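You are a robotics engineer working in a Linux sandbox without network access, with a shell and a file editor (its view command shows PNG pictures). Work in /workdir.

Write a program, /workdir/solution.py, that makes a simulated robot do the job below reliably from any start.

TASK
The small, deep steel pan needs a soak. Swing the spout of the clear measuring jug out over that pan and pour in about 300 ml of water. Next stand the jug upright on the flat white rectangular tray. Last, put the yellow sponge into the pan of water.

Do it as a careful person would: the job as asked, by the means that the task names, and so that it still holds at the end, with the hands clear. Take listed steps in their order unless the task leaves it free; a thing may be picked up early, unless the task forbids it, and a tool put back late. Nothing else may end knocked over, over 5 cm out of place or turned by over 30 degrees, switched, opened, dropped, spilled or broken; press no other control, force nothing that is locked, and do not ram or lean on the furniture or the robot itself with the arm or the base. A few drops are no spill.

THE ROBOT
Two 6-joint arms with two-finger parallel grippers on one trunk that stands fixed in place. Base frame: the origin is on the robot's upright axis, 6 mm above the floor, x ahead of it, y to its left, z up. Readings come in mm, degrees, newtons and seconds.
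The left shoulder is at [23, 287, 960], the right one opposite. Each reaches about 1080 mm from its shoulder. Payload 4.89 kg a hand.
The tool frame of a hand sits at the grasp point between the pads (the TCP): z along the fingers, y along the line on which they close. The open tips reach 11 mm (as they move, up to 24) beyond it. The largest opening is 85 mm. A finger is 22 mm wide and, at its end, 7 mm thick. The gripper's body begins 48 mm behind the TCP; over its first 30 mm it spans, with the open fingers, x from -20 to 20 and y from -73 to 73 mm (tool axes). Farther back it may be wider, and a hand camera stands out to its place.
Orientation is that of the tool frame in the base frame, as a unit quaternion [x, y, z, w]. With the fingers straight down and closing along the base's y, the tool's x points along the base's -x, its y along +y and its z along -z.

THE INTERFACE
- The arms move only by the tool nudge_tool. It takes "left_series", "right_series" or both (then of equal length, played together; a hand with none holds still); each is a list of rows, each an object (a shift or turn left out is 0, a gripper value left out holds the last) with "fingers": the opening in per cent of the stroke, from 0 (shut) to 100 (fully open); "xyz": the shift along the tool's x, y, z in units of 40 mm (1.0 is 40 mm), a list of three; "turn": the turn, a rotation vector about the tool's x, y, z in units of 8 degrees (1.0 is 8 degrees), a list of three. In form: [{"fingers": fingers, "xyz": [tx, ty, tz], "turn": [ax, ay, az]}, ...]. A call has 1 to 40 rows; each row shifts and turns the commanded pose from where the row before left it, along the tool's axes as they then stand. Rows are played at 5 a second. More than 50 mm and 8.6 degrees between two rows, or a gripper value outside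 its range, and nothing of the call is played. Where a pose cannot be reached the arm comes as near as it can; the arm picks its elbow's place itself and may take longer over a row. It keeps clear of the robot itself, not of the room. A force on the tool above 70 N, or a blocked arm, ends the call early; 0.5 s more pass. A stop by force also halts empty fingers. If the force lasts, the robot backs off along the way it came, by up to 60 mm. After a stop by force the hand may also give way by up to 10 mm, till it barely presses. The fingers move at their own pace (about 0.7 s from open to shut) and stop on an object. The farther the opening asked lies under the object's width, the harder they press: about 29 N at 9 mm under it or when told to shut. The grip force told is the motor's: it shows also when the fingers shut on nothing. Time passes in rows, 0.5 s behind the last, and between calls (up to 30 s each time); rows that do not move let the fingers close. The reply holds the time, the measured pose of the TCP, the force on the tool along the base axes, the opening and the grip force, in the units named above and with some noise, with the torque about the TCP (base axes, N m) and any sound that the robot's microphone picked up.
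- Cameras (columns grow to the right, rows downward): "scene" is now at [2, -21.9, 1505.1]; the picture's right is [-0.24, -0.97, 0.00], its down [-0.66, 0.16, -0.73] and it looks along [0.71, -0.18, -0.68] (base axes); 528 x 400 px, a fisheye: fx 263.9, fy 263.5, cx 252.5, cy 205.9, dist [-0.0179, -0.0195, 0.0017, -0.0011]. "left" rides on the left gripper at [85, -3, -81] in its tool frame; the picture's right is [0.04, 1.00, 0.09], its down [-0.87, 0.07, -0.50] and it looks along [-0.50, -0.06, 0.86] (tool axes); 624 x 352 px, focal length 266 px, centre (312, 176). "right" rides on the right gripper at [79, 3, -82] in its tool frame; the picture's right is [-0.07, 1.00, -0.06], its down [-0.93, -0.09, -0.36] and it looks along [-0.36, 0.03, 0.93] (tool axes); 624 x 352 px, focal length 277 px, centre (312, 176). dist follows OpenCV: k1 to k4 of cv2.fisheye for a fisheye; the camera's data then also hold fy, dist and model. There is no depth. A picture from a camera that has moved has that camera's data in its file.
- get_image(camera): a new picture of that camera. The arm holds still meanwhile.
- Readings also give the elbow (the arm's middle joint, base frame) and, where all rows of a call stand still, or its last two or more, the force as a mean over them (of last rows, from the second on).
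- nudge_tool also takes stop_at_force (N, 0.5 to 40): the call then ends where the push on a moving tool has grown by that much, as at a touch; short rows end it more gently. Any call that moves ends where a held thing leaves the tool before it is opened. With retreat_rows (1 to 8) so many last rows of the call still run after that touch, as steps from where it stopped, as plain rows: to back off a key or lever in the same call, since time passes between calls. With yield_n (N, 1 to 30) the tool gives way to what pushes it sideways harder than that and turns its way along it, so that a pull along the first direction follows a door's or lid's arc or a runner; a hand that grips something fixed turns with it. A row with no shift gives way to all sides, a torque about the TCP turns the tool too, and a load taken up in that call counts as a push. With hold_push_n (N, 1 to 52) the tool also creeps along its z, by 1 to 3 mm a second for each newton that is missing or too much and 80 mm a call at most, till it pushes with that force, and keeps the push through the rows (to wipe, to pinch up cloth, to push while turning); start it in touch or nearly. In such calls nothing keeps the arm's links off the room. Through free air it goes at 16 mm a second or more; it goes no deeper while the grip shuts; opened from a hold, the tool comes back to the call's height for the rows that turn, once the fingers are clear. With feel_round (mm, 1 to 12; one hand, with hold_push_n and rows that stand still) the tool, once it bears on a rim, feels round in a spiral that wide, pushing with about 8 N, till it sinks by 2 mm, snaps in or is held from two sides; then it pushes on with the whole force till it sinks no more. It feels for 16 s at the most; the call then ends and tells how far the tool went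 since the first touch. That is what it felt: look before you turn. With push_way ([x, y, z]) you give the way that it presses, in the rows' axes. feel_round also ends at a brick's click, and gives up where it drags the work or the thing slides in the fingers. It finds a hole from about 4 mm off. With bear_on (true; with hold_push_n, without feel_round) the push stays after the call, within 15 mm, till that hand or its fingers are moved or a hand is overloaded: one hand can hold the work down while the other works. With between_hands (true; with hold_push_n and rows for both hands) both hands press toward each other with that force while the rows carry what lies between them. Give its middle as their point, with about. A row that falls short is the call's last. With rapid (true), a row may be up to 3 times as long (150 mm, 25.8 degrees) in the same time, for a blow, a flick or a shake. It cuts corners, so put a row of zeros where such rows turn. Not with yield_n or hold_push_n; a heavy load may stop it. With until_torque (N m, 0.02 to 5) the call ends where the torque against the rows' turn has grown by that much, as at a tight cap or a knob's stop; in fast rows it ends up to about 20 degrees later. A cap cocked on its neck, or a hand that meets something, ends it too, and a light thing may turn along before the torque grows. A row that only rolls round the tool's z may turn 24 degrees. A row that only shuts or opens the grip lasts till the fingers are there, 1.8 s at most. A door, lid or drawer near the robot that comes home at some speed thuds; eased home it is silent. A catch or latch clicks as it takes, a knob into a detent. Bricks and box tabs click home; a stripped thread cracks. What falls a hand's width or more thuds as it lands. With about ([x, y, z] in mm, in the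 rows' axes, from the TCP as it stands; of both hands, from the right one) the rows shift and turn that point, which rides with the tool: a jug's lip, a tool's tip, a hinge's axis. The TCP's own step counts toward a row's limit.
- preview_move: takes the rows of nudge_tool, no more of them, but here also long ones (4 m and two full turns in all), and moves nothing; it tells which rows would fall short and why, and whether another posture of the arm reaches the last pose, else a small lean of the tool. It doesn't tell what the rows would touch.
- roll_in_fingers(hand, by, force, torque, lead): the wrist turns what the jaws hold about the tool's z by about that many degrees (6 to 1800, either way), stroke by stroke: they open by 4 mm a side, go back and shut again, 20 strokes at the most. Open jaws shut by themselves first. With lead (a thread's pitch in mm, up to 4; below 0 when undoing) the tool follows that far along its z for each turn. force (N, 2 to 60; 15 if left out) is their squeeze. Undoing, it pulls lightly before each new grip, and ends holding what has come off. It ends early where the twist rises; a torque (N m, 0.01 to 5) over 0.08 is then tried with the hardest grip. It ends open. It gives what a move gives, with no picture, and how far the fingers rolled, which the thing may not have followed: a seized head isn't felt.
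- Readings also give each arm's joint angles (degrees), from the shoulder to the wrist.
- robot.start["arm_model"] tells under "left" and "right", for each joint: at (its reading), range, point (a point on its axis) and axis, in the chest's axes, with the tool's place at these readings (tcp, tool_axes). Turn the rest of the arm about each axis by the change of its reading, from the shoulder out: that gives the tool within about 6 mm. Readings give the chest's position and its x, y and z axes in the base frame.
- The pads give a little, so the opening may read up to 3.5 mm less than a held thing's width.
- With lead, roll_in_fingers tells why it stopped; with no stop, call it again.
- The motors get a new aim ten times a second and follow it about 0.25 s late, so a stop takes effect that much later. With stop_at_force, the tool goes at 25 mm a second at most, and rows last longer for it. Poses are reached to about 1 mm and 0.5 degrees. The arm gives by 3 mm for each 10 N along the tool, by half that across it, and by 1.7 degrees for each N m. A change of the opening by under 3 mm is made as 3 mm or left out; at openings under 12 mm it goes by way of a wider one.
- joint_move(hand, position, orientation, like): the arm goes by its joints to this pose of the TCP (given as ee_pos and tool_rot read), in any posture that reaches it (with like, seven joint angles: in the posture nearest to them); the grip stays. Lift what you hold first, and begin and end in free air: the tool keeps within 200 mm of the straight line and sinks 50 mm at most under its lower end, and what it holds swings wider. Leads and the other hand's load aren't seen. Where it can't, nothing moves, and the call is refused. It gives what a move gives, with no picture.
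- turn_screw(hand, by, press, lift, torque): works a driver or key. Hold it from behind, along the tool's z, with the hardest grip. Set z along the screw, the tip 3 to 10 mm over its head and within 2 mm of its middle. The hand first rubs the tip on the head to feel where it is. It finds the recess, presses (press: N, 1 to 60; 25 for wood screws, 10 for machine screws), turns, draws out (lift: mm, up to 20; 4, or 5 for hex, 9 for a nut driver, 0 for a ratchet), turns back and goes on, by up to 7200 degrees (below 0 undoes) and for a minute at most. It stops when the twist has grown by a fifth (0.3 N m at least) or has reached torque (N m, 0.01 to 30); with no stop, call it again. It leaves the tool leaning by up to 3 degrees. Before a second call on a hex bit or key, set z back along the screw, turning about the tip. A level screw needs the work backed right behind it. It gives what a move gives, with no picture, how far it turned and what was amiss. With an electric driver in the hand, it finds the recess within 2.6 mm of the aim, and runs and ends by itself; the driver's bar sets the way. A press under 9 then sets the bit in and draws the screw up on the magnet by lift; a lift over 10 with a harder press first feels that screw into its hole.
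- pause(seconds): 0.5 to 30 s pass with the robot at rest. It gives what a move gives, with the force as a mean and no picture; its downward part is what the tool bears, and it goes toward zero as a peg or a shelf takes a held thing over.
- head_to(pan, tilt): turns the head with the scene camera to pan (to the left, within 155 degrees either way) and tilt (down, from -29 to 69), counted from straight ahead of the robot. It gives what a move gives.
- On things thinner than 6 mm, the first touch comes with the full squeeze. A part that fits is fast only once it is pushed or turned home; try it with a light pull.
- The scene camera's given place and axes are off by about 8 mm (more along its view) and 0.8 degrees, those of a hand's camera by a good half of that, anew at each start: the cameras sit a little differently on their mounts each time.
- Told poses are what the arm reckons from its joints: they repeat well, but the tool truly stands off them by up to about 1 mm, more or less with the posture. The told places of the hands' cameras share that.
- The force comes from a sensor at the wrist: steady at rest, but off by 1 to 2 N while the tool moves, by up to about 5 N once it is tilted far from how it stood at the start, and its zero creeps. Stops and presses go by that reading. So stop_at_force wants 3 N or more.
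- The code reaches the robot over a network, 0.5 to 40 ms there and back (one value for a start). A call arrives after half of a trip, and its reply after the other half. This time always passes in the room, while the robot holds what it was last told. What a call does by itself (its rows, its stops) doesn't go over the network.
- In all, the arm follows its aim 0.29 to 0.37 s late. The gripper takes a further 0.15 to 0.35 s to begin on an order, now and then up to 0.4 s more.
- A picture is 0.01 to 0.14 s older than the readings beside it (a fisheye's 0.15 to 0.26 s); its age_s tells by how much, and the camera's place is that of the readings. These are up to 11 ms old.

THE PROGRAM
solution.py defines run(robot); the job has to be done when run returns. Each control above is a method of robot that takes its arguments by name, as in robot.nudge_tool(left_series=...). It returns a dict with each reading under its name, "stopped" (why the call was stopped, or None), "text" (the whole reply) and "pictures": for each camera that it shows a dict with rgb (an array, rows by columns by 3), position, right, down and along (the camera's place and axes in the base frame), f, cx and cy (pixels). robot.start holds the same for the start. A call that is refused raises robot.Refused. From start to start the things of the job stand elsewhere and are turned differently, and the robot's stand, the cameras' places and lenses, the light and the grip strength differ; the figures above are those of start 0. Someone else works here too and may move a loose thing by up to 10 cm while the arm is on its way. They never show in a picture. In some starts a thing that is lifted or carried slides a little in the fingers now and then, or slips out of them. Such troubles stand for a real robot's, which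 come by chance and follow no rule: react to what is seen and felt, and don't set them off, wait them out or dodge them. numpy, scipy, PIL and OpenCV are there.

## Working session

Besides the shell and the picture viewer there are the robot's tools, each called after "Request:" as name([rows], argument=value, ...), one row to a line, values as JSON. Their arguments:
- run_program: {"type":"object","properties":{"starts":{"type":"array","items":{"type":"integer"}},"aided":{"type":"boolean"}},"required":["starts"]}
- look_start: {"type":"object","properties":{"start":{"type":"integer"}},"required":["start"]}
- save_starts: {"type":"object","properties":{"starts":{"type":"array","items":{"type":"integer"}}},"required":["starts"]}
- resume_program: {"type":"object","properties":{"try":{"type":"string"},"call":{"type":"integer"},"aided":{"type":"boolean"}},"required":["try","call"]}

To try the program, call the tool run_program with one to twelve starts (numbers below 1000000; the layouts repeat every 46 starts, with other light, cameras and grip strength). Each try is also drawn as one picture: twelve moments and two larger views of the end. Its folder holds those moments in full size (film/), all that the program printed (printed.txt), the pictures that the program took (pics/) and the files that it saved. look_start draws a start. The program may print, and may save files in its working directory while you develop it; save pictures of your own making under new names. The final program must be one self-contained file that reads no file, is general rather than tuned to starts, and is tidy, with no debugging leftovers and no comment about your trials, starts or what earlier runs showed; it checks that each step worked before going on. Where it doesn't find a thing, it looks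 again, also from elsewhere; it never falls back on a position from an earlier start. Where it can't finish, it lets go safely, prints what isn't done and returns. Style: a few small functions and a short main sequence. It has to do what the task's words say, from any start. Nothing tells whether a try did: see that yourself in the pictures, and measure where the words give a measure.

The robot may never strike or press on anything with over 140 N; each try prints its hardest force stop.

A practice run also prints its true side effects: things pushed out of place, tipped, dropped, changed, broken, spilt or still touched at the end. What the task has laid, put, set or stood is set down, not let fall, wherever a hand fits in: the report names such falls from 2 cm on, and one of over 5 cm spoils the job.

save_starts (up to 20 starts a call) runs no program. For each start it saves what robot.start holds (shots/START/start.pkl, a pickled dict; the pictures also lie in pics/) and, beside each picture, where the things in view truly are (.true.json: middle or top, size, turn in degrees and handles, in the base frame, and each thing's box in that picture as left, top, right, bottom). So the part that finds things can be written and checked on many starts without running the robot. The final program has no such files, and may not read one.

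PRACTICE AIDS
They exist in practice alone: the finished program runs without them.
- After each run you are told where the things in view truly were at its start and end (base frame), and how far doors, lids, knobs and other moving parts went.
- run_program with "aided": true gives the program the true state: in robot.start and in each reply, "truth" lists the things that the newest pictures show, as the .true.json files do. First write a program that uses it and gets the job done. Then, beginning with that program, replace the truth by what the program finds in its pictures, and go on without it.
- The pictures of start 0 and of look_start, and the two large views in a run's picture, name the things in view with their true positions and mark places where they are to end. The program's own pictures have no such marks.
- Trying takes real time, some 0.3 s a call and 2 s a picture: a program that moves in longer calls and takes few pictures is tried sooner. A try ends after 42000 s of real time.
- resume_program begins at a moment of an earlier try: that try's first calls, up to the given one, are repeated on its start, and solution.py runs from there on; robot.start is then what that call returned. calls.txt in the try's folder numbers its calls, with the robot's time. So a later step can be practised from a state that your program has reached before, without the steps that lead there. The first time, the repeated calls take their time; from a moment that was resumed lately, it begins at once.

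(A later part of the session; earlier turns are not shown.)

```bash
cd /workdir; ls . src dev runs; cat src/a_head.py src/b_arm.py src/c_stub.py
```

```text
.:
dev
pics
runs
shots
solution.py
src
start0

dev:
base0.py
kin0.py
mont.py
p1.py
p2.py
p3.py
p4.py
plantest.py
reach.py
rect.py
tab.py

runs:
004_start22
005_start22
006_start22
006_start5003
007_start0
007_start20
007_start22

src:
a_head.py
b_arm.py
c_stub.py
d_plan.py
"""Pour 300 ml from the jug into the small pan, stand the jug on the tray, put the sponge in the pan.

Lengths are mm, angles degrees, poses 4x4 matrices in the base frame. A thing's place is
(x, y, z, yaw) of the middle of its foot; the jug's x axis runs from its spout to its handle.
"""
from collections import namedtuple
from itertools import product

import cv2
import numpy as np
from scipy.ndimage import map_coordinates
from scipy.optimize import least_squares
from scipy.spatial.transform import Rotation, Slerp

POUR_ML = 300
TABLE_GUESS = 880                       # only starts the search; the cameras give the true height
JUG_HEIGHT, JUG_RIM, JUG_FOOT = 145, 60, 52
SPOUT = np.array([-70.0, 0, JUG_HEIGHT])
HANDLE_OUT = 96.5                       # from the jug's axis to the middle of the handle's bar
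PAN_HEIGHT, PAN_FLANGE, PAN_MOUTH = 100, (96, 89, 32), (85.5, 78.5, 22)   # half sizes, corner radius
TRAY_HEIGHT, TRAY_EDGE = 12, (100, 130, 12)
SPONGE_HEIGHT, SPONGE_TOP = 35, (52.5, 32.5, 5)
CARRY_HEIGHT = 115                      # clears the crockery and the pan
READY_TILT, FULL_TILT = 25, 78
UP = np.array([0.0, 0, 1])


class Trouble(Exception):
    """A step did not work."""


# ---------------------------------------------------------------- geometry

def heading(angle):
    a = np.radians(angle)
    return np.stack([np.cos(a), np.sin(a), np.zeros_like(a)], -1)


def bearing(vector):
    return np.degrees(np.arctan2(vector[..., 1], vector[..., 0]))


def wrap(angle, period=360):
    return (angle + period / 2) % period - period / 2


def dot(a, b):
    return np.sum(a * b, -1)


def pose(point, axes=np.eye(3)):
    point = np.asarray(point, float)
    result = np.zeros(point.shape[:-1] + (4, 4))
    result[..., :3, :3], result[..., :3, 3], result[..., 3, 3] = axes, point, 1
    return result


def apply(frame, points):
    return points @ np.swapaxes(frame[..., :3, :3], -1, -2) + frame[..., None, :3, 3]


def raised(frame, height):
    return pose(UP * height) @ frame


def place_pose(place):
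    """Pose of (x, y, z, yaw), or of (x, y, z, yaw, tilt toward the spout)."""
    place = np.asarray(place, float)
    tilt = place[..., 4] if place.shape[-1] > 4 else 0 * place[..., 3]
    turn = Rotation.from_euler("ZY", np.stack([place[..., 3], -tilt], -1), degrees=True)
    return pose(place[..., :3], turn.as_matrix())


def tool_axes(way, pitch, camera_up=False):
    """Fingers pointing along a heading, pitched down, closing level."""
    z = heading(way) * np.cos(np.radians(pitch)) - UP * np.sin(np.radians(pitch))
    y = heading(way - 90 if camera_up else way + 90)
    return np.column_stack([np.cross(y, z), y, z])


def gap(a, b):
    """Distance and angle between poses."""
    step = np.linalg.inv(a) @ b
    return (np.linalg.norm(step[..., :3, 3], axis=-1),
            np.degrees(Rotation.from_matrix(step[..., :3, :3]).magnitude()))


def outside(points, shape):
    """Signed distance from a rounded rectangle."""
    d = np.abs(points[..., :2]) - np.array(shape[:2]) + shape[2]
    return np.linalg.norm(np.maximum(d, 0), axis=-1) + np.minimum(d.max(-1), 0) - shape[2]


# ---------------------------------------------------------------- arms

ARM_BASE = np.array([60.0, -420, 960])  # the right arm's; the left arm is its mirror image
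UPPER_ARM, FOREARM, WRIST_ASIDE, WRIST_LINK, TOOL_LENGTH = 425, 392, 134, 100, 242
JOINT_LOW = np.array([-150, -80, 10, 20, 20, -169])
JOINT_HIGH = np.array([150, 100, 156, 255, 154, 169])
PARKED = np.array([-55.0, -25, 90, 65, 90, 0])
HAND_BALLS = np.array([[0, 0, -242, 55], [0, 0, -170, 40], [0, 0, -115, 40], [-42, 0, -98, 24],
                       [0, 60, -65, 15], [0, -60, -65, 15]])        # x, y, z, radius in the tool frame
CAMERA_BALL = np.array([[88, 0, -94, 28]])
SENSOR_BACK = 142                       # from the TCP to the wrist's force sensor


def mirrored(side, frames):
    flip = np.diag([1, -1 if side == "left" else 1, 1, 1])
    return flip @ frames @ flip


def solve_arm(side, frames):
    """Joint angles (elbow up) for tool poses, and the height of the forearm's end."""
    frames = mirrored(side, frames)
    x, y, z, point = (frames[..., :3, i] for i in range(4))
    wrist = point - TOOL_LENGTH * z - ARM_BASE
    out = np.maximum(np.linalg.norm(wrist[..., :2], axis=-1), WRIST_ASIDE)
    swing = bearing(wrist) - np.degrees(np.arcsin(WRIST_ASIDE / out))
    ahead, aside = heading(swing), heading(swing + 90)
    link = np.cross(z, aside)
    link /= np.linalg.norm(link, axis=-1, keepdims=True) + 1e-9
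    end = wrist - WRIST_LINK * link
    r, h = dot(end, ahead), end[..., 2]
    elbow = np.arccos(np.clip((r * r + h * h - UPPER_ARM ** 2 - FOREARM ** 2)
                              / (2 * UPPER_ARM * FOREARM), -1, 1))
    shoulder = np.arctan2(r, h) - np.arctan2(FOREARM * np.sin(elbow), UPPER_ARM + FOREARM * np.cos(elbow))
    nod = np.degrees(shoulder + elbow - np.arctan2(dot(link, ahead), link[..., 2])) + 90
    wag = np.arccos(np.clip(dot(z, aside), -1, 1))
    roll = np.arctan2(dot(link, y), -dot(link, x))
    joints = [swing, np.degrees(shoulder), np.degrees(elbow), wrap(nod - 100) + 100,
              np.degrees(wag), np.degrees(roll)]
    return np.stack(joints, -1), h + ARM_BASE[2]


def tool_pose(side, joints):
    swing, shoulder, elbow, nod, wag, roll = joints
    aside = heading(swing + 90)

    def leaning(angle):
        return heading(swing) * np.sin(np.radians(angle)) + UP * np.cos(np.radians(angle))

    link = leaning(shoulder + elbow - nod + 90)
    z = np.cross(aside, link) * np.sin(np.radians(wag)) + aside * np.cos(np.radians(wag))
    x = Rotation.from_rotvec(z * roll, degrees=True).apply(-link)
    point = (ARM_BASE + UPPER_ARM * leaning(shoulder) + FOREARM * leaning(shoulder + elbow)
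             + WRIST_ASIDE * aside + WRIST_LINK * link + TOOL_LENGTH * z)
    return mirrored(side, pose(point, np.column_stack([x, np.cross(z, x), z])))


def lowest(frames, balls):
    return (apply(frames, balls[:, :3])[..., 2] - balls[:, 3]).min(-1)


def joint_room(joints):
    return np.minimum(joints - JOINT_LOW, JOINT_HIGH - joints).min(-1)


def leeway(side, path, table):
    """Degrees left to the nearest joint limit along a path; below 0 if the path can't be used."""
    joints, forearm = solve_arm(side, path)
    if (min(forearm.min() - 55, lowest(path, HAND_BALLS).min()) < table + 92
            or lowest(path, CAMERA_BALL).min() < table + 42
            or np.abs(np.diff(joints, axis=0)).max(initial=0) > 60):
        return -99
    return joint_room(joints).min()


class Hand:
    """One arm, with the pose it was last told to take."""

    def __init__(self, robot, side):
        self.robot, self.side, self.reply = robot, side, robot.start
        self.aim = self.measured()
        self.mount = np.linalg.inv(self.aim) @ camera_pose(robot.start["pictures"][side])
        self.lens_shift = None

    def read(self, name):
        return np.array(self.reply[f"{self.side}_{name}"])

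    def measured(self):
        return pose(self.read("ee_pos"), Rotation.from_quat(self.read("tool_rot")).as_matrix())

    def play(self, frames, opening=None, touch=None):
        """One call through these poses. False if a touch stopped it."""
        rows = []
        for before, after in zip([self.aim, *frames], frames):
            step = np.linalg.inv(before) @ after
            turn = Rotation.from_matrix(step[:3, :3]).as_rotvec(degrees=True)
            rows.append({"xyz": (step[:3, 3] / 40).tolist(), "turn": (turn / 8).tolist()})
            if opening is not None:
                rows[-1]["fingers"] = min(100.0, opening / 0.85)
        options = {"stop_at_force": touch} if touch else {}
        self.reply = self.robot.nudge_tool(**{f"{self.side}_series": rows}, **options)
        distance, angle = gap(frames[-1], self.measured())
        astray = self.reply["stopped"] or distance > 5 or angle > 3
        self.aim = self.measured() if astray else frames[-1]
        if not touch and (self.reply["stopped"] or distance > 15 or angle > 6):
            raise Trouble(f"the {self.side} arm fell short: {self.reply['stopped'] or 'out of reach'}")
        return not self.reply["stopped"]

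    def follow(self, path, speed=40, spin=7.5, opening=None, touch=None, ease=True):
        """Move through poses, at most speed mm and spin degrees a row. False if a touch stopped it."""
        path = np.array([self.aim, *path])
        distance, angle = gap(path[:-1], path[1:])
        rows = np.cumsum([0, *(np.maximum(distance / speed, angle / spin) + 1e-6)])
        turning = Slerp(rows, Rotation.from_matrix(path[:, :3, :3]))
        ramp = 4 if ease and not touch else 1
        calls = int(np.ceil(rows[-1] / (40 - ramp)))
        count = int(np.ceil(rows[-1] / calls)) + ramp - 1
        pace = np.minimum(np.minimum(np.arange(1, count + 1), np.arange(count, 0, -1)), ramp)
        for call in range(calls):
            at = np.minimum((call + np.cumsum(pace) / pace.sum()) / calls, 1) * rows[-1]
            points = np.column_stack([np.interp(at, rows, path[:, i, 3]) for i in range(3)])
            if not self.play(pose(points, turning(at).as_matrix()), opening, touch):
                return False
        return True

    def travel(self, goal, table, opening=None):
        """Go to a far pose by even joint motion, above everything on the table."""
        ends, _ = solve_arm(self.side, np.array([self.aim, goal]))
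        path = np.array([tool_pose(self.side, joints) for joints in np.linspace(*ends, 30)])
        low = lowest(path, np.vstack([HAND_BALLS, CAMERA_BALL, [0, 0, 0, 30]]))
        floor = np.minimum(table + JUG_HEIGHT + 40, np.linspace(low[0], low[-1], 30))
        path[:, 2, 3] += np.maximum(floor - low, 0)
        self.follow(path[1:], opening=opening)

    def park(self, table):
        goal = tool_pose(self.side, PARKED)
        if gap(self.aim, goal)[0] > 10:
            self.travel(goal, table)

    def grip(self, opening):
        """Set the fingers and give the opening they came to."""
        self.play([self.aim] * 3, opening)
        return float(self.read("gripper_width"))

    def moment(self, readings=8):
        """Mean torque about the wrist sensor (N m). Unlike the force, it repeats from move to move."""
        moments = []
        for _ in range(readings):
            self.reply = self.robot.pause(seconds=0.5)
            arm = self.aim[:3, 2] * SENSOR_BACK / 1000
            moments.append(self.read("torque") + np.cross(arm, self.read("mean force")))
        return np.mean(moments, axis=0)


def camera_pose(picture):
    axes = np.column_stack([picture["right"], picture["down"], picture["along"]])
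    return pose(picture["position"], Rotation.from_matrix(axes).as_matrix())

def true_places(things):
    out={}
    for t in things:
        n=t['name']
        if 'corners' in t:
            c=np.array(t['corners']); e=max((c[1]-c[0],c[2]-c[1]),key=np.linalg.norm)
            b=bearing(np.array(t['centre'])); out['sponge' if 'sponge' in n else n]=np.array([*t['centre'][:2],t['top_z']-35,b+wrap(bearing(e)-b,180)])
        elif 'foot_top_z' in t:
            p=np.array([*t['centre'][:2],t['foot_top_z'][0],t['yaw']],float)
            if 'jug' in n:
                p[:3]-=16.5*heading(t['yaw']); out['jug']=p
            elif 'small pan' in n: out['pan']=p
            elif 'white tray' in n: out['tray']=p
            else: out[n]=p
    return out
```

```bash
cd /workdir; cat src/d_plan.py dev/p4.py; cat dev/plantest.py dev/rect.py dev/mont.py dev/tab.py
```

```text
# ---------------------------------------------------------------- planning

Plan = namedtuple("Plan", "score side hold goal")   # hold: the tool's pose in the held thing's frame
BACK_OFF = pose([0, 0, -65])


def handle_holds():
    """Grips on the handle's bar from either side, one finger between bar and jug."""
    for way, camera_up, pitch in product((90, -90), (False, True), (30, 38, 46)):
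        axes = tool_axes(way, pitch, camera_up)
        yield pose(np.array([HANDLE_OUT, 0, 105 - 0.45 * pitch]) - 10 * axes[:, 2], axes)


def free_of(things, points, margin):
    """Whether points keep clear of round things (x, y, radius), seen from above."""
    return all(np.linalg.norm(points[..., :2] - thing[:2], axis=-1).min() > thing[2] + margin
               for thing in things)


def stand_leeway(side, hold, place, crockery):
    """Leeway for taking or leaving the jug where it stands."""
    grip = place_pose(place[:4]) @ hold
    path = np.array([raised(grip @ BACK_OFF, CARRY_HEIGHT), grip @ BACK_OFF, grip,
                     raised(grip, CARRY_HEIGHT)])
    camera_low = lowest(grip, CAMERA_BALL) < place[2] + CARRY_HEIGHT
    if camera_low and not free_of(crockery, apply(path, CAMERA_BALL[:, :3]), 35):
        return -99
    return leeway(side, path, place[2])


def lifted(place):
    return np.array([place[0], place[1], place[2] + CARRY_HEIGHT, place[3], 0])


def carry_route(side, hold, start, goal, table):
    """Leeway and jug places for carrying it, turned whichever way round suits the arm."""
    turn = wrap(goal[3] - start[3])
    routes = []
    for swing in (turn, turn - np.copysign(360, turn)):
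        places = np.linspace(start, [*goal[:3], start[3] + swing, goal[4]], 25)
        routes.append((leeway(side, place_pose(places) @ hold, table), places))
    return max(routes, key=lambda route: route[0])


def pour_places(pan, yaw, tilts):
    """Jug places that keep the spout low over the pan's mouth and the body clear of its flange."""
    ray = pan[:3] - 22 * heading(bearing(pan)) + np.arange(60.0)[:, None] * heading(yaw)
    well_inside = outside(apply(np.linalg.inv(place_pose(pan)), ray), PAN_MOUTH) < -50
    spout = ray[well_inside][-1] + UP * PAN_HEIGHT
    body = np.vstack([heading(np.arange(0.0, 360, 12)) * np.interp(z, [0, JUG_HEIGHT], [JUG_FOOT, JUG_RIM])
                      + UP * z for z in np.linspace(0, JUG_HEIGHT, 30)] + [SPOUT])
    places = []
    for tilt in tilts:
        axes = place_pose([0, 0, 0, yaw, tilt])[:3, :3]
        foot = spout - axes @ SPOUT
        points = apply(np.linalg.inv(place_pose(pan)) @ pose(foot, axes), body)
        floor = np.clip(PAN_HEIGHT + 15 - 2 * (outside(points, PAN_FLANGE) - 4), 55, PAN_HEIGHT + 15)
        places.append([*(foot + UP * (floor - points[:, 2]).max()), yaw, tilt])
    return np.array(places)


def pour_options(pan):
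    return [pour_places(pan, yaw, np.linspace(READY_TILT, FULL_TILT, 6)) for yaw in range(0, 360, 10)]


def pour_leeway(side, hold, places, pan):
    """Leeway for a pour; jug and hand must not reach out past the pan, where a wall may be."""
    jugs = place_pose(places)
    parts = [(apply(jugs, np.array([[0, 0, 0], [0, 0, JUG_HEIGHT]])), JUG_RIM),
             (apply(jugs @ hold, np.vstack([HAND_BALLS, CAMERA_BALL])[:, :3]), 40)]
    limit = np.linalg.norm(pan[:2]) + 70
    if any(np.linalg.norm(points[..., :2], axis=-1).max() + size > limit for points, size in parts):
        return -99
    return leeway(side, jugs @ hold, pan[2])


def best_goal(side, hold, start, goals, table):
    """Of (leeway, place) goals, the one with most leeway on the way there and least turning."""
    plans = []
    for room, goal in goals:
        if room > 0:
            way, places = carry_route(side, hold, start, goal, table)
            if way > 0:
                plans.append(Plan(min(room, way, 25) - abs(places[-1, 3] - start[3]) / 60, side, hold, goal))
    return best(plans)


def best(plans):
    return max((plan for plan in plans if plan), key=lambda plan: plan.score, default=None)


def plan_pour(side, hold, start, pan, options, room=99):
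    goals = [(min(room, pour_leeway(side, hold, places, pan)), places[0]) for places in options]
    return best_goal(side, hold, start, goals, pan[2])


def plan_stand(side, hold, start, spot, crockery, yaws=range(0, 360, 15)):
    places = [np.array([*spot[:3], yaw]) for yaw in yaws]
    goals = [(stand_leeway(side, hold, place, crockery), lifted(place)) for place in places
             if free_of(crockery, place[:3] + heading(place[3]) * HANDLE_OUT, 10)]
    return best_goal(side, hold, start, goals, spot[2])


def jug_grips(jug, crockery):
    for side, hold in product(("left", "right"), handle_holds()):
        room = stand_leeway(side, hold, jug, crockery)
        if room > 0:
            yield room, side, hold


def plan_jug(jug, pan, tray, crockery, options):
    """The best grip that does both the pour and the move to the tray."""
    plans = [plan_pour(side, hold, lifted(jug), pan, options, room)
             for room, side, hold in jug_grips(jug, crockery)]
    for plan in sorted(filter(None, plans), key=lambda plan: -plan.score):
        if plan.score > 2 and plan_stand(plan.side, plan.hold, plan.goal, tray, crockery):
            return plan
    return None


def plan_turn(jug, pan, tray, crockery, options):
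    """A grip that turns the jug where it stands, so that another grip can pour."""
    plans = []
    for yaw in range(0, 360, 20):
        later = plan_jug(np.array([*jug[:3], yaw]), pan, tray, crockery, options)
        for room, side, hold in jug_grips(jug, crockery) if later else ():
            plan = plan_stand(side, hold, lifted(jug), jug, crockery, [yaw])
            plans.append(plan and plan._replace(score=min(plan.score, room, later.score)))
    return best(plans)


def pan_clearance(frames, hold, pan):
    """Room between the pan and the sponge at these poses, or the gripper once it has opened."""
    half = [[x, y, z] for x in (-11, 11) for y, z in ((50, 16), (68, -26), (72, -40), (73, -55), (73, -80))]
    half += [[x, 20, z] for x, z in ((-58, -79), (-58, -118), (-20, -48), (20, -48), (90, -78), (102, -100))]
    gripper = apply(hold, np.vstack([half, np.multiply(half, [1, -1, 1])]))
    corners = list(product(*[(-size, size) for size in SPONGE_TOP[:2]], (0, SPONGE_HEIGHT)))
    points = apply(np.linalg.inv(place_pose(pan)) @ frames, np.vstack([gripper, corners]))
    depth = PAN_HEIGHT - points[..., 2]
    return np.maximum(-outside(points, PAN_MOUTH) - 0.07 * depth, -depth).min(-1)


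def plan_dip(side, hold, start, pan):
    """The held sponge's poses from the rim down into the pan, as low and level as the reach allows."""
    swing, ahead, tilt, spare = (grid.ravel() for grid in np.meshgrid(
        np.arange(-60, 61, 5), (-12, -6, 0, 8, 16), np.arange(0, 49, 6), (5, 11, 17)))
    yaw = start[3] + swing
    near_edge = pan[:2] + heading(yaw)[:, :2] * (ahead - SPONGE_TOP[0])[:, None]
    over = np.column_stack([near_edge, pan[2] + PAN_HEIGHT + 14 + 0 * spare, yaw, tilt * 1.3 + 3])
    down = np.column_stack([near_edge, pan[2] + spare, yaw, tilt])
    frames = np.array([place_pose(places) for places in np.linspace(over, down, 4)]) @ pose([SPONGE_TOP[0], 0, 0])
    first = solve_arm(side, np.array([raised(place_pose(start) @ hold, up) for up in (0, CARRY_HEIGHT)]))[0]
    last = solve_arm(side, frames @ hold)[0]
    room = np.minimum(joint_room(last).min(0), joint_room(first).min())
    score = (np.minimum(room, 10) / 2 + 2 * np.minimum(pan_clearance(frames[-1], hold, pan), 8)
             - (frames[-1, :, 2, 3] - pan[2]) / 2 - spare / 4 - np.abs(swing) / 100)
    score[(room <= 0) | (np.abs(last[0] - first[1]).max(-1) > 150)] = -np.inf
    pick = score.argmax()
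    return Plan(score[pick], side, hold, frames[:, pick]) if np.isfinite(score[pick]) else None


def plan_sponge(sponge, pan, sides):
    """The best grip across the sponge's width. The fingers may close a little askew: it turns to them."""
    plans = []
    for side, camera_up, pitch, ahead in product(sides, (False, True), (85, 75, 65, 55), (0, 20, 35)):
        hold = pose([ahead, 0, SPONGE_HEIGHT], tool_axes(0, pitch, camera_up))
        for skew in (0, -8, 8, -16, 16) if camera_up else (0,):
            start = sponge + [0, 0, 0, skew]
            if leeway(side, place_pose([start]) @ hold, pan[2] - 30) > 0:
                plan = plan_dip(side, hold, start, pan)
                plans.append(plan and Plan(plan.score - abs(skew) / 5 - ahead / 15, side, hold, start))
    return best(plans)


import pickle
LOG=[]
class Spy:
    def __init__(s,robot):
        s.r=robot; s.start=robot.start; s.Refused=robot.Refused; s.T=true_places(robot.start['truth']); s.raw={t['name']:t for t in robot.start['truth']}; s.n=0; s.last=robot.start
    def __getattr__(s,name):
        def call(**kw):
            x=getattr(s.r,name)(**kw); s.n+=1
            if 'clock' in x: s.last=x
            extra=[l for l in x['text'].split('\n') if not l.startswith(('left_','right_','chest','head','clock','left joints','right joints','taken','stops so'))]
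            if extra: print('  NOTE',s.n,extra)
            for k,v in true_places(x.get('truth',[])).items():
                if k in s.T and np.linalg.norm(v[:2]-s.T[k][:2])>3 and k not in s.held: print('  MOVED',s.n,k,s.T[k].round(),v.round())
                s.T[k]=v
            s.raw.update({t['name']:t for t in x.get('truth',[])})
            return x
        return call
    held=()
def look_pose(hand,target,dist,table,way=None):
    base=ARM_BASE*[1,-1 if hand.side=='left' else 1,1]
    way=bearing(target-base) if way is None else way
    for pitch in range(100,40,-5):
        R=tool_axes(way,pitch); cam=pose([0,0,0],R)@hand.mount
        ray=cam[:3,:3]@np.array([0,-0.12,1]); ray/=np.linalg.norm(ray)
        goal=pose(target-ray*dist-cam[:3,3],R)
        if leeway(hand.side,goal[None],table)>6: return goal
def run(robot):
    robot=Spy(robot); T=robot.T
    H={s:Hand(robot,s) for s in('left','right')}
    def snap(tag,cam):
        x=dict(robot.get_image(camera=cam)); x['tool']={s:h.measured() for s,h in H.items()}; x['T']=dict(T); x['raw']=dict(robot.raw); x['width']={s:float(h.read('gripper_width')) for s,h in H.items()}; LOG.append((tag,x))
    table=T['pan'][2]
    def use(side):
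        for s,h in H.items():
            if s!=side: h.park(table)
        return H[side]
    def look(h,tag,target,dist,way=None):
        h.travel(look_pose(h,target,dist,table,way),table,85); snap(tag,h.side)
    def crock(): return [np.array([*T['pan'][:2],115])]+[np.array([*v[:2],65]) for k,v in T.items() if 'mug' in k or 'bowl' in k]
    def held(h,hold,tag):
        snap(tag,h.side); t=robot.raw['measuring jug']; J=h.measured()@np.linalg.inv(hold)
        d=np.linalg.inv(J)@[*t['centre'],1]; e=np.linalg.inv(J)@[*t['handles'][0],1]
        print(tag,robot.n,'t',h.reply['clock'],'w',h.read('gripper_width'),h.read('finger_force'),'centre off',(d[:3]-[16.5,0,72.5]).round(),'handle off',(e[:3]-[96.5,0,80]).round(),'tilt',t['tilt'])
    def take(plan):
        h=use(plan.side)
        for i in range(3):
            jug=T['jug'].copy(); grip=place_pose(jug)@plan.hold
            h.travel(raised(grip@BACK_OFF,CARRY_HEIGHT),table,28); snap('hover',h.side)
            if np.linalg.norm(jug[:2]-T['jug'][:2])>4: continue
            out=pose(heading(jug[3])*2)
            h.follow([out@grip@BACK_OFF],25); snap('pre',h.side)
            if np.linalg.norm(jug[:2]-T['jug'][:2])>4: h.follow([raised(h.aim,CARRY_HEIGHT)]); continue
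            break
        tare=h.moment()
        h.follow([out@grip],5,touch=6); snap('in',h.side)
        h.play([grip]*2,16); h.grip(0); robot.held=('jug',); held(h,plan.hold,'shut')
        h.follow([raised(grip,15)],4); held(h,plan.hold,'lift')
        m=h.moment()-tare
        lever=apply(plan.hold,np.array([[0,0,-SENSOR_BACK]]))[0]
        g=m@heading(jug[3])/lever[1]/9.81e-6
        print('mass',round(g),'com',round(lever[0]+m@heading(jug[3]+90)/g/9.81e-6,1))
        h.follow([raised(grip,CARRY_HEIGHT)],20); held(h,plan.hold,'up')
        return h,lifted(jug),g
    def carry(h,hold,a,b):
        h.follow(place_pose(carry_route(h.side,hold,a,b,table)[1])@hold,22,5)
    def stand(h,hold,goal,z):
        grip=place_pose([*goal[:2],z,goal[3]])@hold
        h.follow([raised(grip,14)],20); held(h,hold,'low')
        h.follow([raised(grip,-6)],1.2,touch=4); print('stood at',(h.aim[2,3]-grip[2,3]).round(1),h.read('wrist_force'))
        held(h,hold,'down'); h.grip(26); snap('open',h.side); robot.held=()
        h.follow([h.aim@BACK_OFF],10); snap('back',h.side); h.follow([raised(h.aim,CARRY_HEIGHT)])
    try:
        for h in H.values(): h.park(table)
        robot.head_to(pan=float(bearing(T['tray'])),tilt=40); snap('scene','scene')
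        near=min(H,key=lambda s:np.linalg.norm(T['jug'][:2]-ARM_BASE[:2]*[1,-1 if s=='left' else 1]))
        look(H[near],'jugtop',T['jug'][:3]+UP*100+np.random.normal(0,10,3)*[1,1,0],300)
        for i in range(3):
            o=pour_options(T['pan']); plan=plan_jug(T['jug'],T['pan'],T['tray'],crock(),o)
            if plan: break
            p=plan_turn(T['jug'],T['pan'],T['tray'],crock(),o); print('turn',p.side,p.goal.round(),'up' if p.hold[2,0]>0 else 'dn')
            h,a,g=take(p); carry(h,p.hold,a,p.goal); stand(h,p.hold,p.goal,table)
        print('pour',plan.side,plan.goal.round(),'up' if plan.hold[2,0]>0 else 'dn')
        h=use(plan.side); hold=plan.hold
        look(h,'pan',T['pan'][:3]+UP*80,350)
        look(h,'jugtop',T['jug'][:3]+UP*100,300)
        h,a,g=take(plan)
        snap('scene2','scene')
        plan=plan_pour(h.side,hold,a,T['pan'],pour_options(T['pan']))
        carry(h,hold,a,plan.goal); held(h,hold,'ready'); snap('scene3','scene')
        lever=apply(hold,np.array([[0,0,-SENSOR_BACK]]))[0]; yaw=plan.goal[3]
        W=lambda:h.moment(10)@heading(yaw)/lever[1]/9.81e-6
        w0=W()
        end=float(np.clip(71-(g-590)/14,55,78))
        P=lambda a,b:place_pose(pour_places(T['pan'],yaw,np.linspace(a,b,12)))@hold
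        h.follow(P(25,end-27),15,2.5); h.follow(P(end-27,end),10,0.7,ease=False); robot.pause(seconds=2); held(h,hold,'tilted')
        h.follow(P(end,25),15,3); w1=W(); held(h,hold,'after')
        print('RESULT mass',round(g),'end',round(end,1),'poured',round(w0-w1),'left',round(g-w0+w1))
        p=plan_stand(h.side,hold,plan.goal,T['tray'],crock())
        carry(h,hold,plan.goal,p.goal); held(h,hold,'overtray'); snap('scene4','scene'); stand(h,hold,p.goal,table)
        look(h,'jugtop2',T['jug'][:3]+UP*100,300)
        p=plan_sponge(T['sponge'],T['pan'],H); h=use(p.side)
        look(h,'pan2',T['pan'][:3]+UP*80,350); look(h,'sponge',T['sponge'][:3]+UP*35,320)
        p=plan_sponge(T['sponge'],T['pan'],[h.side]); grip=place_pose(p.goal)@p.hold
        print('sponge',p.side,p.hold[:3,3],p.hold[:3,2].round(2),p.goal[3]-T['sponge'][3])
        h.travel(raised(grip,CARRY_HEIGHT+40),table); h.follow([raised(grip,50)],25); snap('spre',h.side)
        h.follow([grip],5,touch=5); robot.held=('sponge',)
        for o in (62,56,50,44): print('sponge grip',o,h.grip(o),h.read('finger_force'))
        snap('sshut',h.side)
        h.follow([raised(grip,CARRY_HEIGHT+10)],20); snap('sup',h.side); print('w',h.read('gripper_width'),h.read('finger_force'),(np.linalg.inv(h.measured()@np.linalg.inv(p.hold))@[*robot.raw['yellow sponge']['centre'],1]).round())
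        d=plan_dip(h.side,p.hold,p.goal,T['pan']); F=d.goal@p.hold
        h.follow([F[0]],25,5); snap('sover',h.side); snap('scene5','scene'); h.follow(F[1:],5,touch=5); snap('sdown',h.side); print(robot.raw['yellow sponge'])
        h.grip(74); snap('sopen',h.side); print(robot.raw['yellow sponge']); h.follow(F[::-1][1:],12)
        look(h,'pan3',T['pan'][:3]+UP*80,350); print(robot.raw['yellow sponge'],table); h.park(table)
    finally: pickle.dump(LOG,open('log.pkl','wb'))
import time
for f in ('a_head','b_arm','c_stub','d_plan'): exec(open(f'/workdir/src/{f}.py').read())
from tab import truth
def desc(p):
    if p is None: return 'NONE'
    z=p.hold[:3,2]
    return f"{p.side} way{bearing(z):.0f} pitch{np.degrees(np.arcsin(-z[2])):.0f} {'up' if p.hold[2,0]>0 else 'dn'} score{p.score:.0f} yaw{p.goal[3]:.0f}"
def info(sp,T):
    d=plan_dip(sp.side,sp.hold,sp.goal,T['pan']);pan=T['pan'];F=d.goal[-1]
    return f"ahead{sp.hold[0,3]:.0f} skew{sp.goal[3]-T['sponge'][3]:.0f} h{F[2,3]-pan[2]:.0f} tilt{np.degrees(np.arcsin(F[2,0])):.0f} yaw{bearing(F[:3,0]):.0f} cl{pan_clearance(F,sp.hold,pan):.1f}"
for s in range(46):
    T=true_places(truth(s).values());t=time.time()
    cro=[np.array([*T['pan'][:2],115])]
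    n=T['sponge'][3]
    for d in ((-190,-620),(0,-600)): cro.append(np.array([*(T['sponge'][:3]+heading(n)*d[0]+heading(n+90)*d[1])[:2],70]))
    o=pour_options(T['pan'])
    p=plan_jug(T['jug'],T['pan'],T['tray'],cro,o)
    q=None if p else plan_turn(T['jug'],T['pan'],T['tray'],cro,o)
    sp=plan_sponge(T['sponge'],T['pan'],('left','right'))
    print(s,int(T['jug'][3]),desc(p),'' if p else desc(q),'| S',desc(sp),sp and info(sp,T),round(time.time()-t,1))
import pickle,numpy as np,cv2,sys
from mont import *
def proj(c,P):
    d=np.asarray(P,float)-c['position']; x,y,z=d@c['right'],d@c['down'],d@c['along']
    if c.get('model')=='fisheye':
        r=np.hypot(x,y)+1e-9;t=np.arctan2(r,z);k=c['dist'];td=t*(1+k[0]*t**2+k[1]*t**4+k[2]*t**6+k[3]*t**8)
        return np.stack([c['f']*td*x/r+c['cx'],c['fy']*td*y/r+c['cy']],-1)
    return np.stack([c['f']*x/z+c['cx']-.5,c['f']*y/z+c['cy']-.5],-1)
def rect(c,o,u,v,ur,vr,s=4,grid=20):
    U,V=np.meshgrid(np.arange(ur[0],ur[1],1/s),np.arange(vr[1],vr[0],-1/s))
    uv=proj(c,np.array(o)+U[...,None]*u+V[...,None]*v).astype(np.float32)
    im=cv2.remap(c['rgb'][:,:,::-1].copy(),uv[...,0],uv[...,1],cv2.INTER_CUBIC)
    m=im.mean();im=np.clip((im-np.median(im))*2.2+128,0,255).astype(np.uint8)
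    for a in range(-400,400,grid):
        for b in range(-400,400,grid):
            cv2.circle(im,(int((a-ur[0])*s),int((vr[1]-b)*s)),3 if a==0 or b==0 else 1,(0,0,255),-1)
    return im
def hd(a): return np.array([np.cos(np.radians(a)),np.sin(np.radians(a)),0])
Z=np.array([0,0,1.])
if __name__=='__main__':
    L={t:list(r['pictures'].values())[0] for t,r in pickle.load(open('/workdir/runs/004_start22/log.pkl','rb'))}
    o=np.array([648,-156,872.])-hd(175)*0
    ims=[rect(L[k],o+Z*145,hd(175),hd(265),(-100,120),(-80,80),3) for k in ('top','v5','v6')]
    ims+=[rect(L[k],o,hd(175),Z,(-100,120),(-20,170),3) for k in ('l2','l3','v4')]
    ims+=[rect(L[k],[996,51,z],hd(0),hd(90),(-110,110),(-100,100),3) for k,z in (('pan',972),('pan2',972),('pan',874))]
    mont(ims,'/workdir/pics/a.png')
import pickle,numpy as np,cv2,sys
def mont(ims,fn,cols=3,scale=1):
    h=max(i.shape[0] for i in ims);w=max(i.shape[1] for i in ims)
    ims=[cv2.copyMakeBorder(i,0,h-i.shape[0],0,w-i.shape[1],0) for i in ims]
    while len(ims)%cols: ims.append(ims[0]*0)
    M=np.vstack([np.hstack(ims[i:i+cols]) for i in range(0,len(ims),cols)])
    if scale!=1: M=cv2.resize(M,None,fx=scale,fy=scale,interpolation=cv2.INTER_CUBIC if scale>1 else cv2.INTER_AREA)
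    cv2.imwrite(fn,M)
def lab(rgb,t):
    im=rgb[:,:,::-1].copy();cv2.putText(im,str(t),(5,18),0,0.6,(0,255,255),1);return im
if __name__=='__main__':
    L=pickle.load(open(sys.argv[1]+'/log.pkl','rb'))
    mont([lab(p['rgb'],t) for t,r in L for p in r['pictures'].values()],'/workdir/pics/a.png')
import pickle,json,numpy as np
def truth(s):
    T={}
    for c in ('scene','left','right'):
        for t in json.load(open(f'/workdir/shots/{s}/pics/000_{c}.true.json'))['things']: T[t['name']]=t
    return T
if __name__=='__main__':
  for s in range(50):
    d=pickle.load(open(f'shots/{s}/start.pkl','rb'));T=truth(s)
    j=T['measuring jug'];p=T['sauce-stained small pan'];t=T['flat white tray'];sp=T.get('yellow sponge')
    I=lambda v:[int(x) for x in v]
    c=np.array(sp['corners'])
    h=np.array(j['handles'][0])-j['centre']
    print(s,'J',I(j['centre'][:2]),I(j['size']),int(j['yaw']),I(j['foot_top_z']),int(np.hypot(*h[:2])),int(h[2]),'P',I(p['centre'][:2]),I(p['size']),int(p['yaw']),'T',I(t['centre'][:2]),I(t['size']),int(t['yaw']),'S',I(sp['centre']),int(np.linalg.norm(c[0]-c[1])),int(np.linalg.norm(c[2]-c[1])),int(sp['top_z']),len(T))
```

```bash
cd /workdir; ls runs/007_start22 runs/007_start22/film | head -60; cat runs/007_start22/printed.txt; tail -30 runs/007_start22/calls.txt
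```

```text
runs/007_start22:
calls.txt
film
film.png
log.pkl
pics
printed.txt
solution.py

runs/007_start22/film:
00_0s.png
01_17s.png
02_29s.png
03_46s.png
04_59s.png
05_69s.png
06_93s.png
07_103s.png
08_122s.png
09_146s.png
10_154s.png
11_175s.png
pour left [921. -95. 997. 250.  25.] dn
  MOVED 24 jug [ 664. -157.  872.  175.] [ 666. -160.  872.  177.]
shut 28 t 46.1 w 10.5 32.9 centre off [-0.  4. -2.] handle off [-0.  6. -1.] tilt 0
lift 30 t 48.3 w 10.1 32.7 centre off [ 0.  4. -5.] handle off [ 0.  6. -1.] tilt 3
mass 570 com 9.9
up 40 t 59.0 w 10.1 32.9 centre off [ 0.  3. -4.] handle off [ 0.  6. -1.] tilt 3
ready 43 t 63.9 w 10.1 32.8 centre off [ 0.  4. -5.] handle off [ 0.  6. -0.] tilt 28
tilted 58 t 85.7 w 10.1 33.3 centre off [ 1.  4. -5.] handle off [ 0.  7. -1.] tilt 75
after 70 t 103.0 w 10.1 32.8 centre off [ 1.  4. -4.] handle off [ 0.  6. -1.] tilt 28
RESULT mass 570 end 72.4 poured 327 left 243
overtray 72 t 107.9 w 10.1 32.5 centre off [ 0.  4. -4.] handle off [-0.  6. -1.] tilt 3
low 75 t 110.4 w 10.1 33.0 centre off [-1.  4. -4.] handle off [-0.  6. -1.] tilt 3
  NOTE 76 ["stopped in row 7 (left hand): the force on the tool changed by as much as was asked; the commanded pose now lies on the row's line, as far along as the tool got"]
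stood at 9.7 [-1.3  0.1 -0.4]
down 77 t 112.3 w 10.1 32.4 centre off [ 0.  3. -4.] handle off [ 0.  6. -1.] tilt 2
sponge left [20.  0. 35.] [ 0.57  0.   -0.82] 8.0
  NOTE 92 ['the left forearm leant on something, up to 75 N', 'hardest press of base, trunk or arm so far: 75 N', 'stopped in row 11 (left hand): the arm was blocked (forearm on something outside); the commanded pose is now the measured one']
  NOTE 93 ['the left forearm leant on something, up to 9 N', 'hardest press of base, trunk or arm so far: 75 N']
sponge grip 62 62.8 1.0
  NOTE 94 ['the left forearm leant on something, up to 5 N', 'hardest press of base, trunk or arm so far: 75 N']
sponge grip 56 56.5 2.2
  NOTE 95 ['hardest press of base, trunk or arm so far: 75 N']
sponge grip 50 50.4 3.2
  NOTE 96 ['hardest press of base, trunk or arm so far: 75 N']
sponge grip 44 43.7 3.5
  NOTE 98 ['hardest press of base, trunk or arm so far: 75 N']
w 43.3 2.6 [ 1.  2. -6.  1.]
  NOTE 100 ['hardest press of base, trunk or arm so far: 75 N']
  NOTE 103 ['hardest press of base, trunk or arm so far: 75 N', "stopped in row 23 (left hand): the force on the tool changed by as much as was asked; the commanded pose now lies on the row's line, as far along as the tool got"]
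{'name': 'yellow sponge', 'centre': [990.0, 52.0, 894.0], 'corners': [[1046.0, 78.0, 893.0], [943.0, 92.0, 882.0], [933.0, 27.0, 897.0], [1037.0, 12.0, 880.0]], 'top_z': 914.0}
  NOTE 105 ['hardest press of base, trunk or arm so far: 75 N']
{'name': 'yellow sponge', 'centre': [988.0, 52.0, 894.0], 'corners': [[1045.0, 77.0, 892.0], [940.0, 92.0, 896.0], [931.0, 27.0, 896.0], [1036.0, 12.0, 896.0]], 'top_z': 911.0}
  NOTE 107 ['hardest press of base, trunk or arm so far: 75 N']
  NOTE 108 ['hardest press of base, trunk or arm so far: 75 N']
{'name': 'yellow sponge', 'centre': [988.0, 52.0, 894.0], 'corners': [[1045.0, 77.0, 892.0], [940.0, 92.0, 896.0], [931.0, 27.0, 896.0], [1036.0, 12.0, 896.0]], 'top_z': 911.0} 872.0
  NOTE 110 ['hardest press of base, trunk or arm so far: 75 N']
81 116.7 s get_image
82 118.5 s nudge_tool
83 121.6 s nudge_tool
84 121.6 s get_image
85 126.6 s nudge_tool
86 126.7 s get_image
87 128.7 s nudge_tool
88 128.7 s get_image
89 135.4 s nudge_tool
90 137.7 s nudge_tool
91 137.7 s get_image
92 140.7 s nudge_tool
93 142.4 s nudge_tool
94 144.0 s nudge_tool
95 145.6 s nudge_tool
96 147.8 s nudge_tool
97 147.9 s get_image
98 150.3 s nudge_tool
99 150.3 s get_image
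100 153.6 s nudge_tool
101 153.6 s get_image
102 153.7 s get_image
103 158.7 s nudge_tool
104 158.8 s get_image
105 160.4 s nudge_tool
106 160.4 s get_image
107 163.5 s nudge_tool
108 169.1 s nudge_tool
109 169.1 s get_image
110 174.8 s nudge_tool
```

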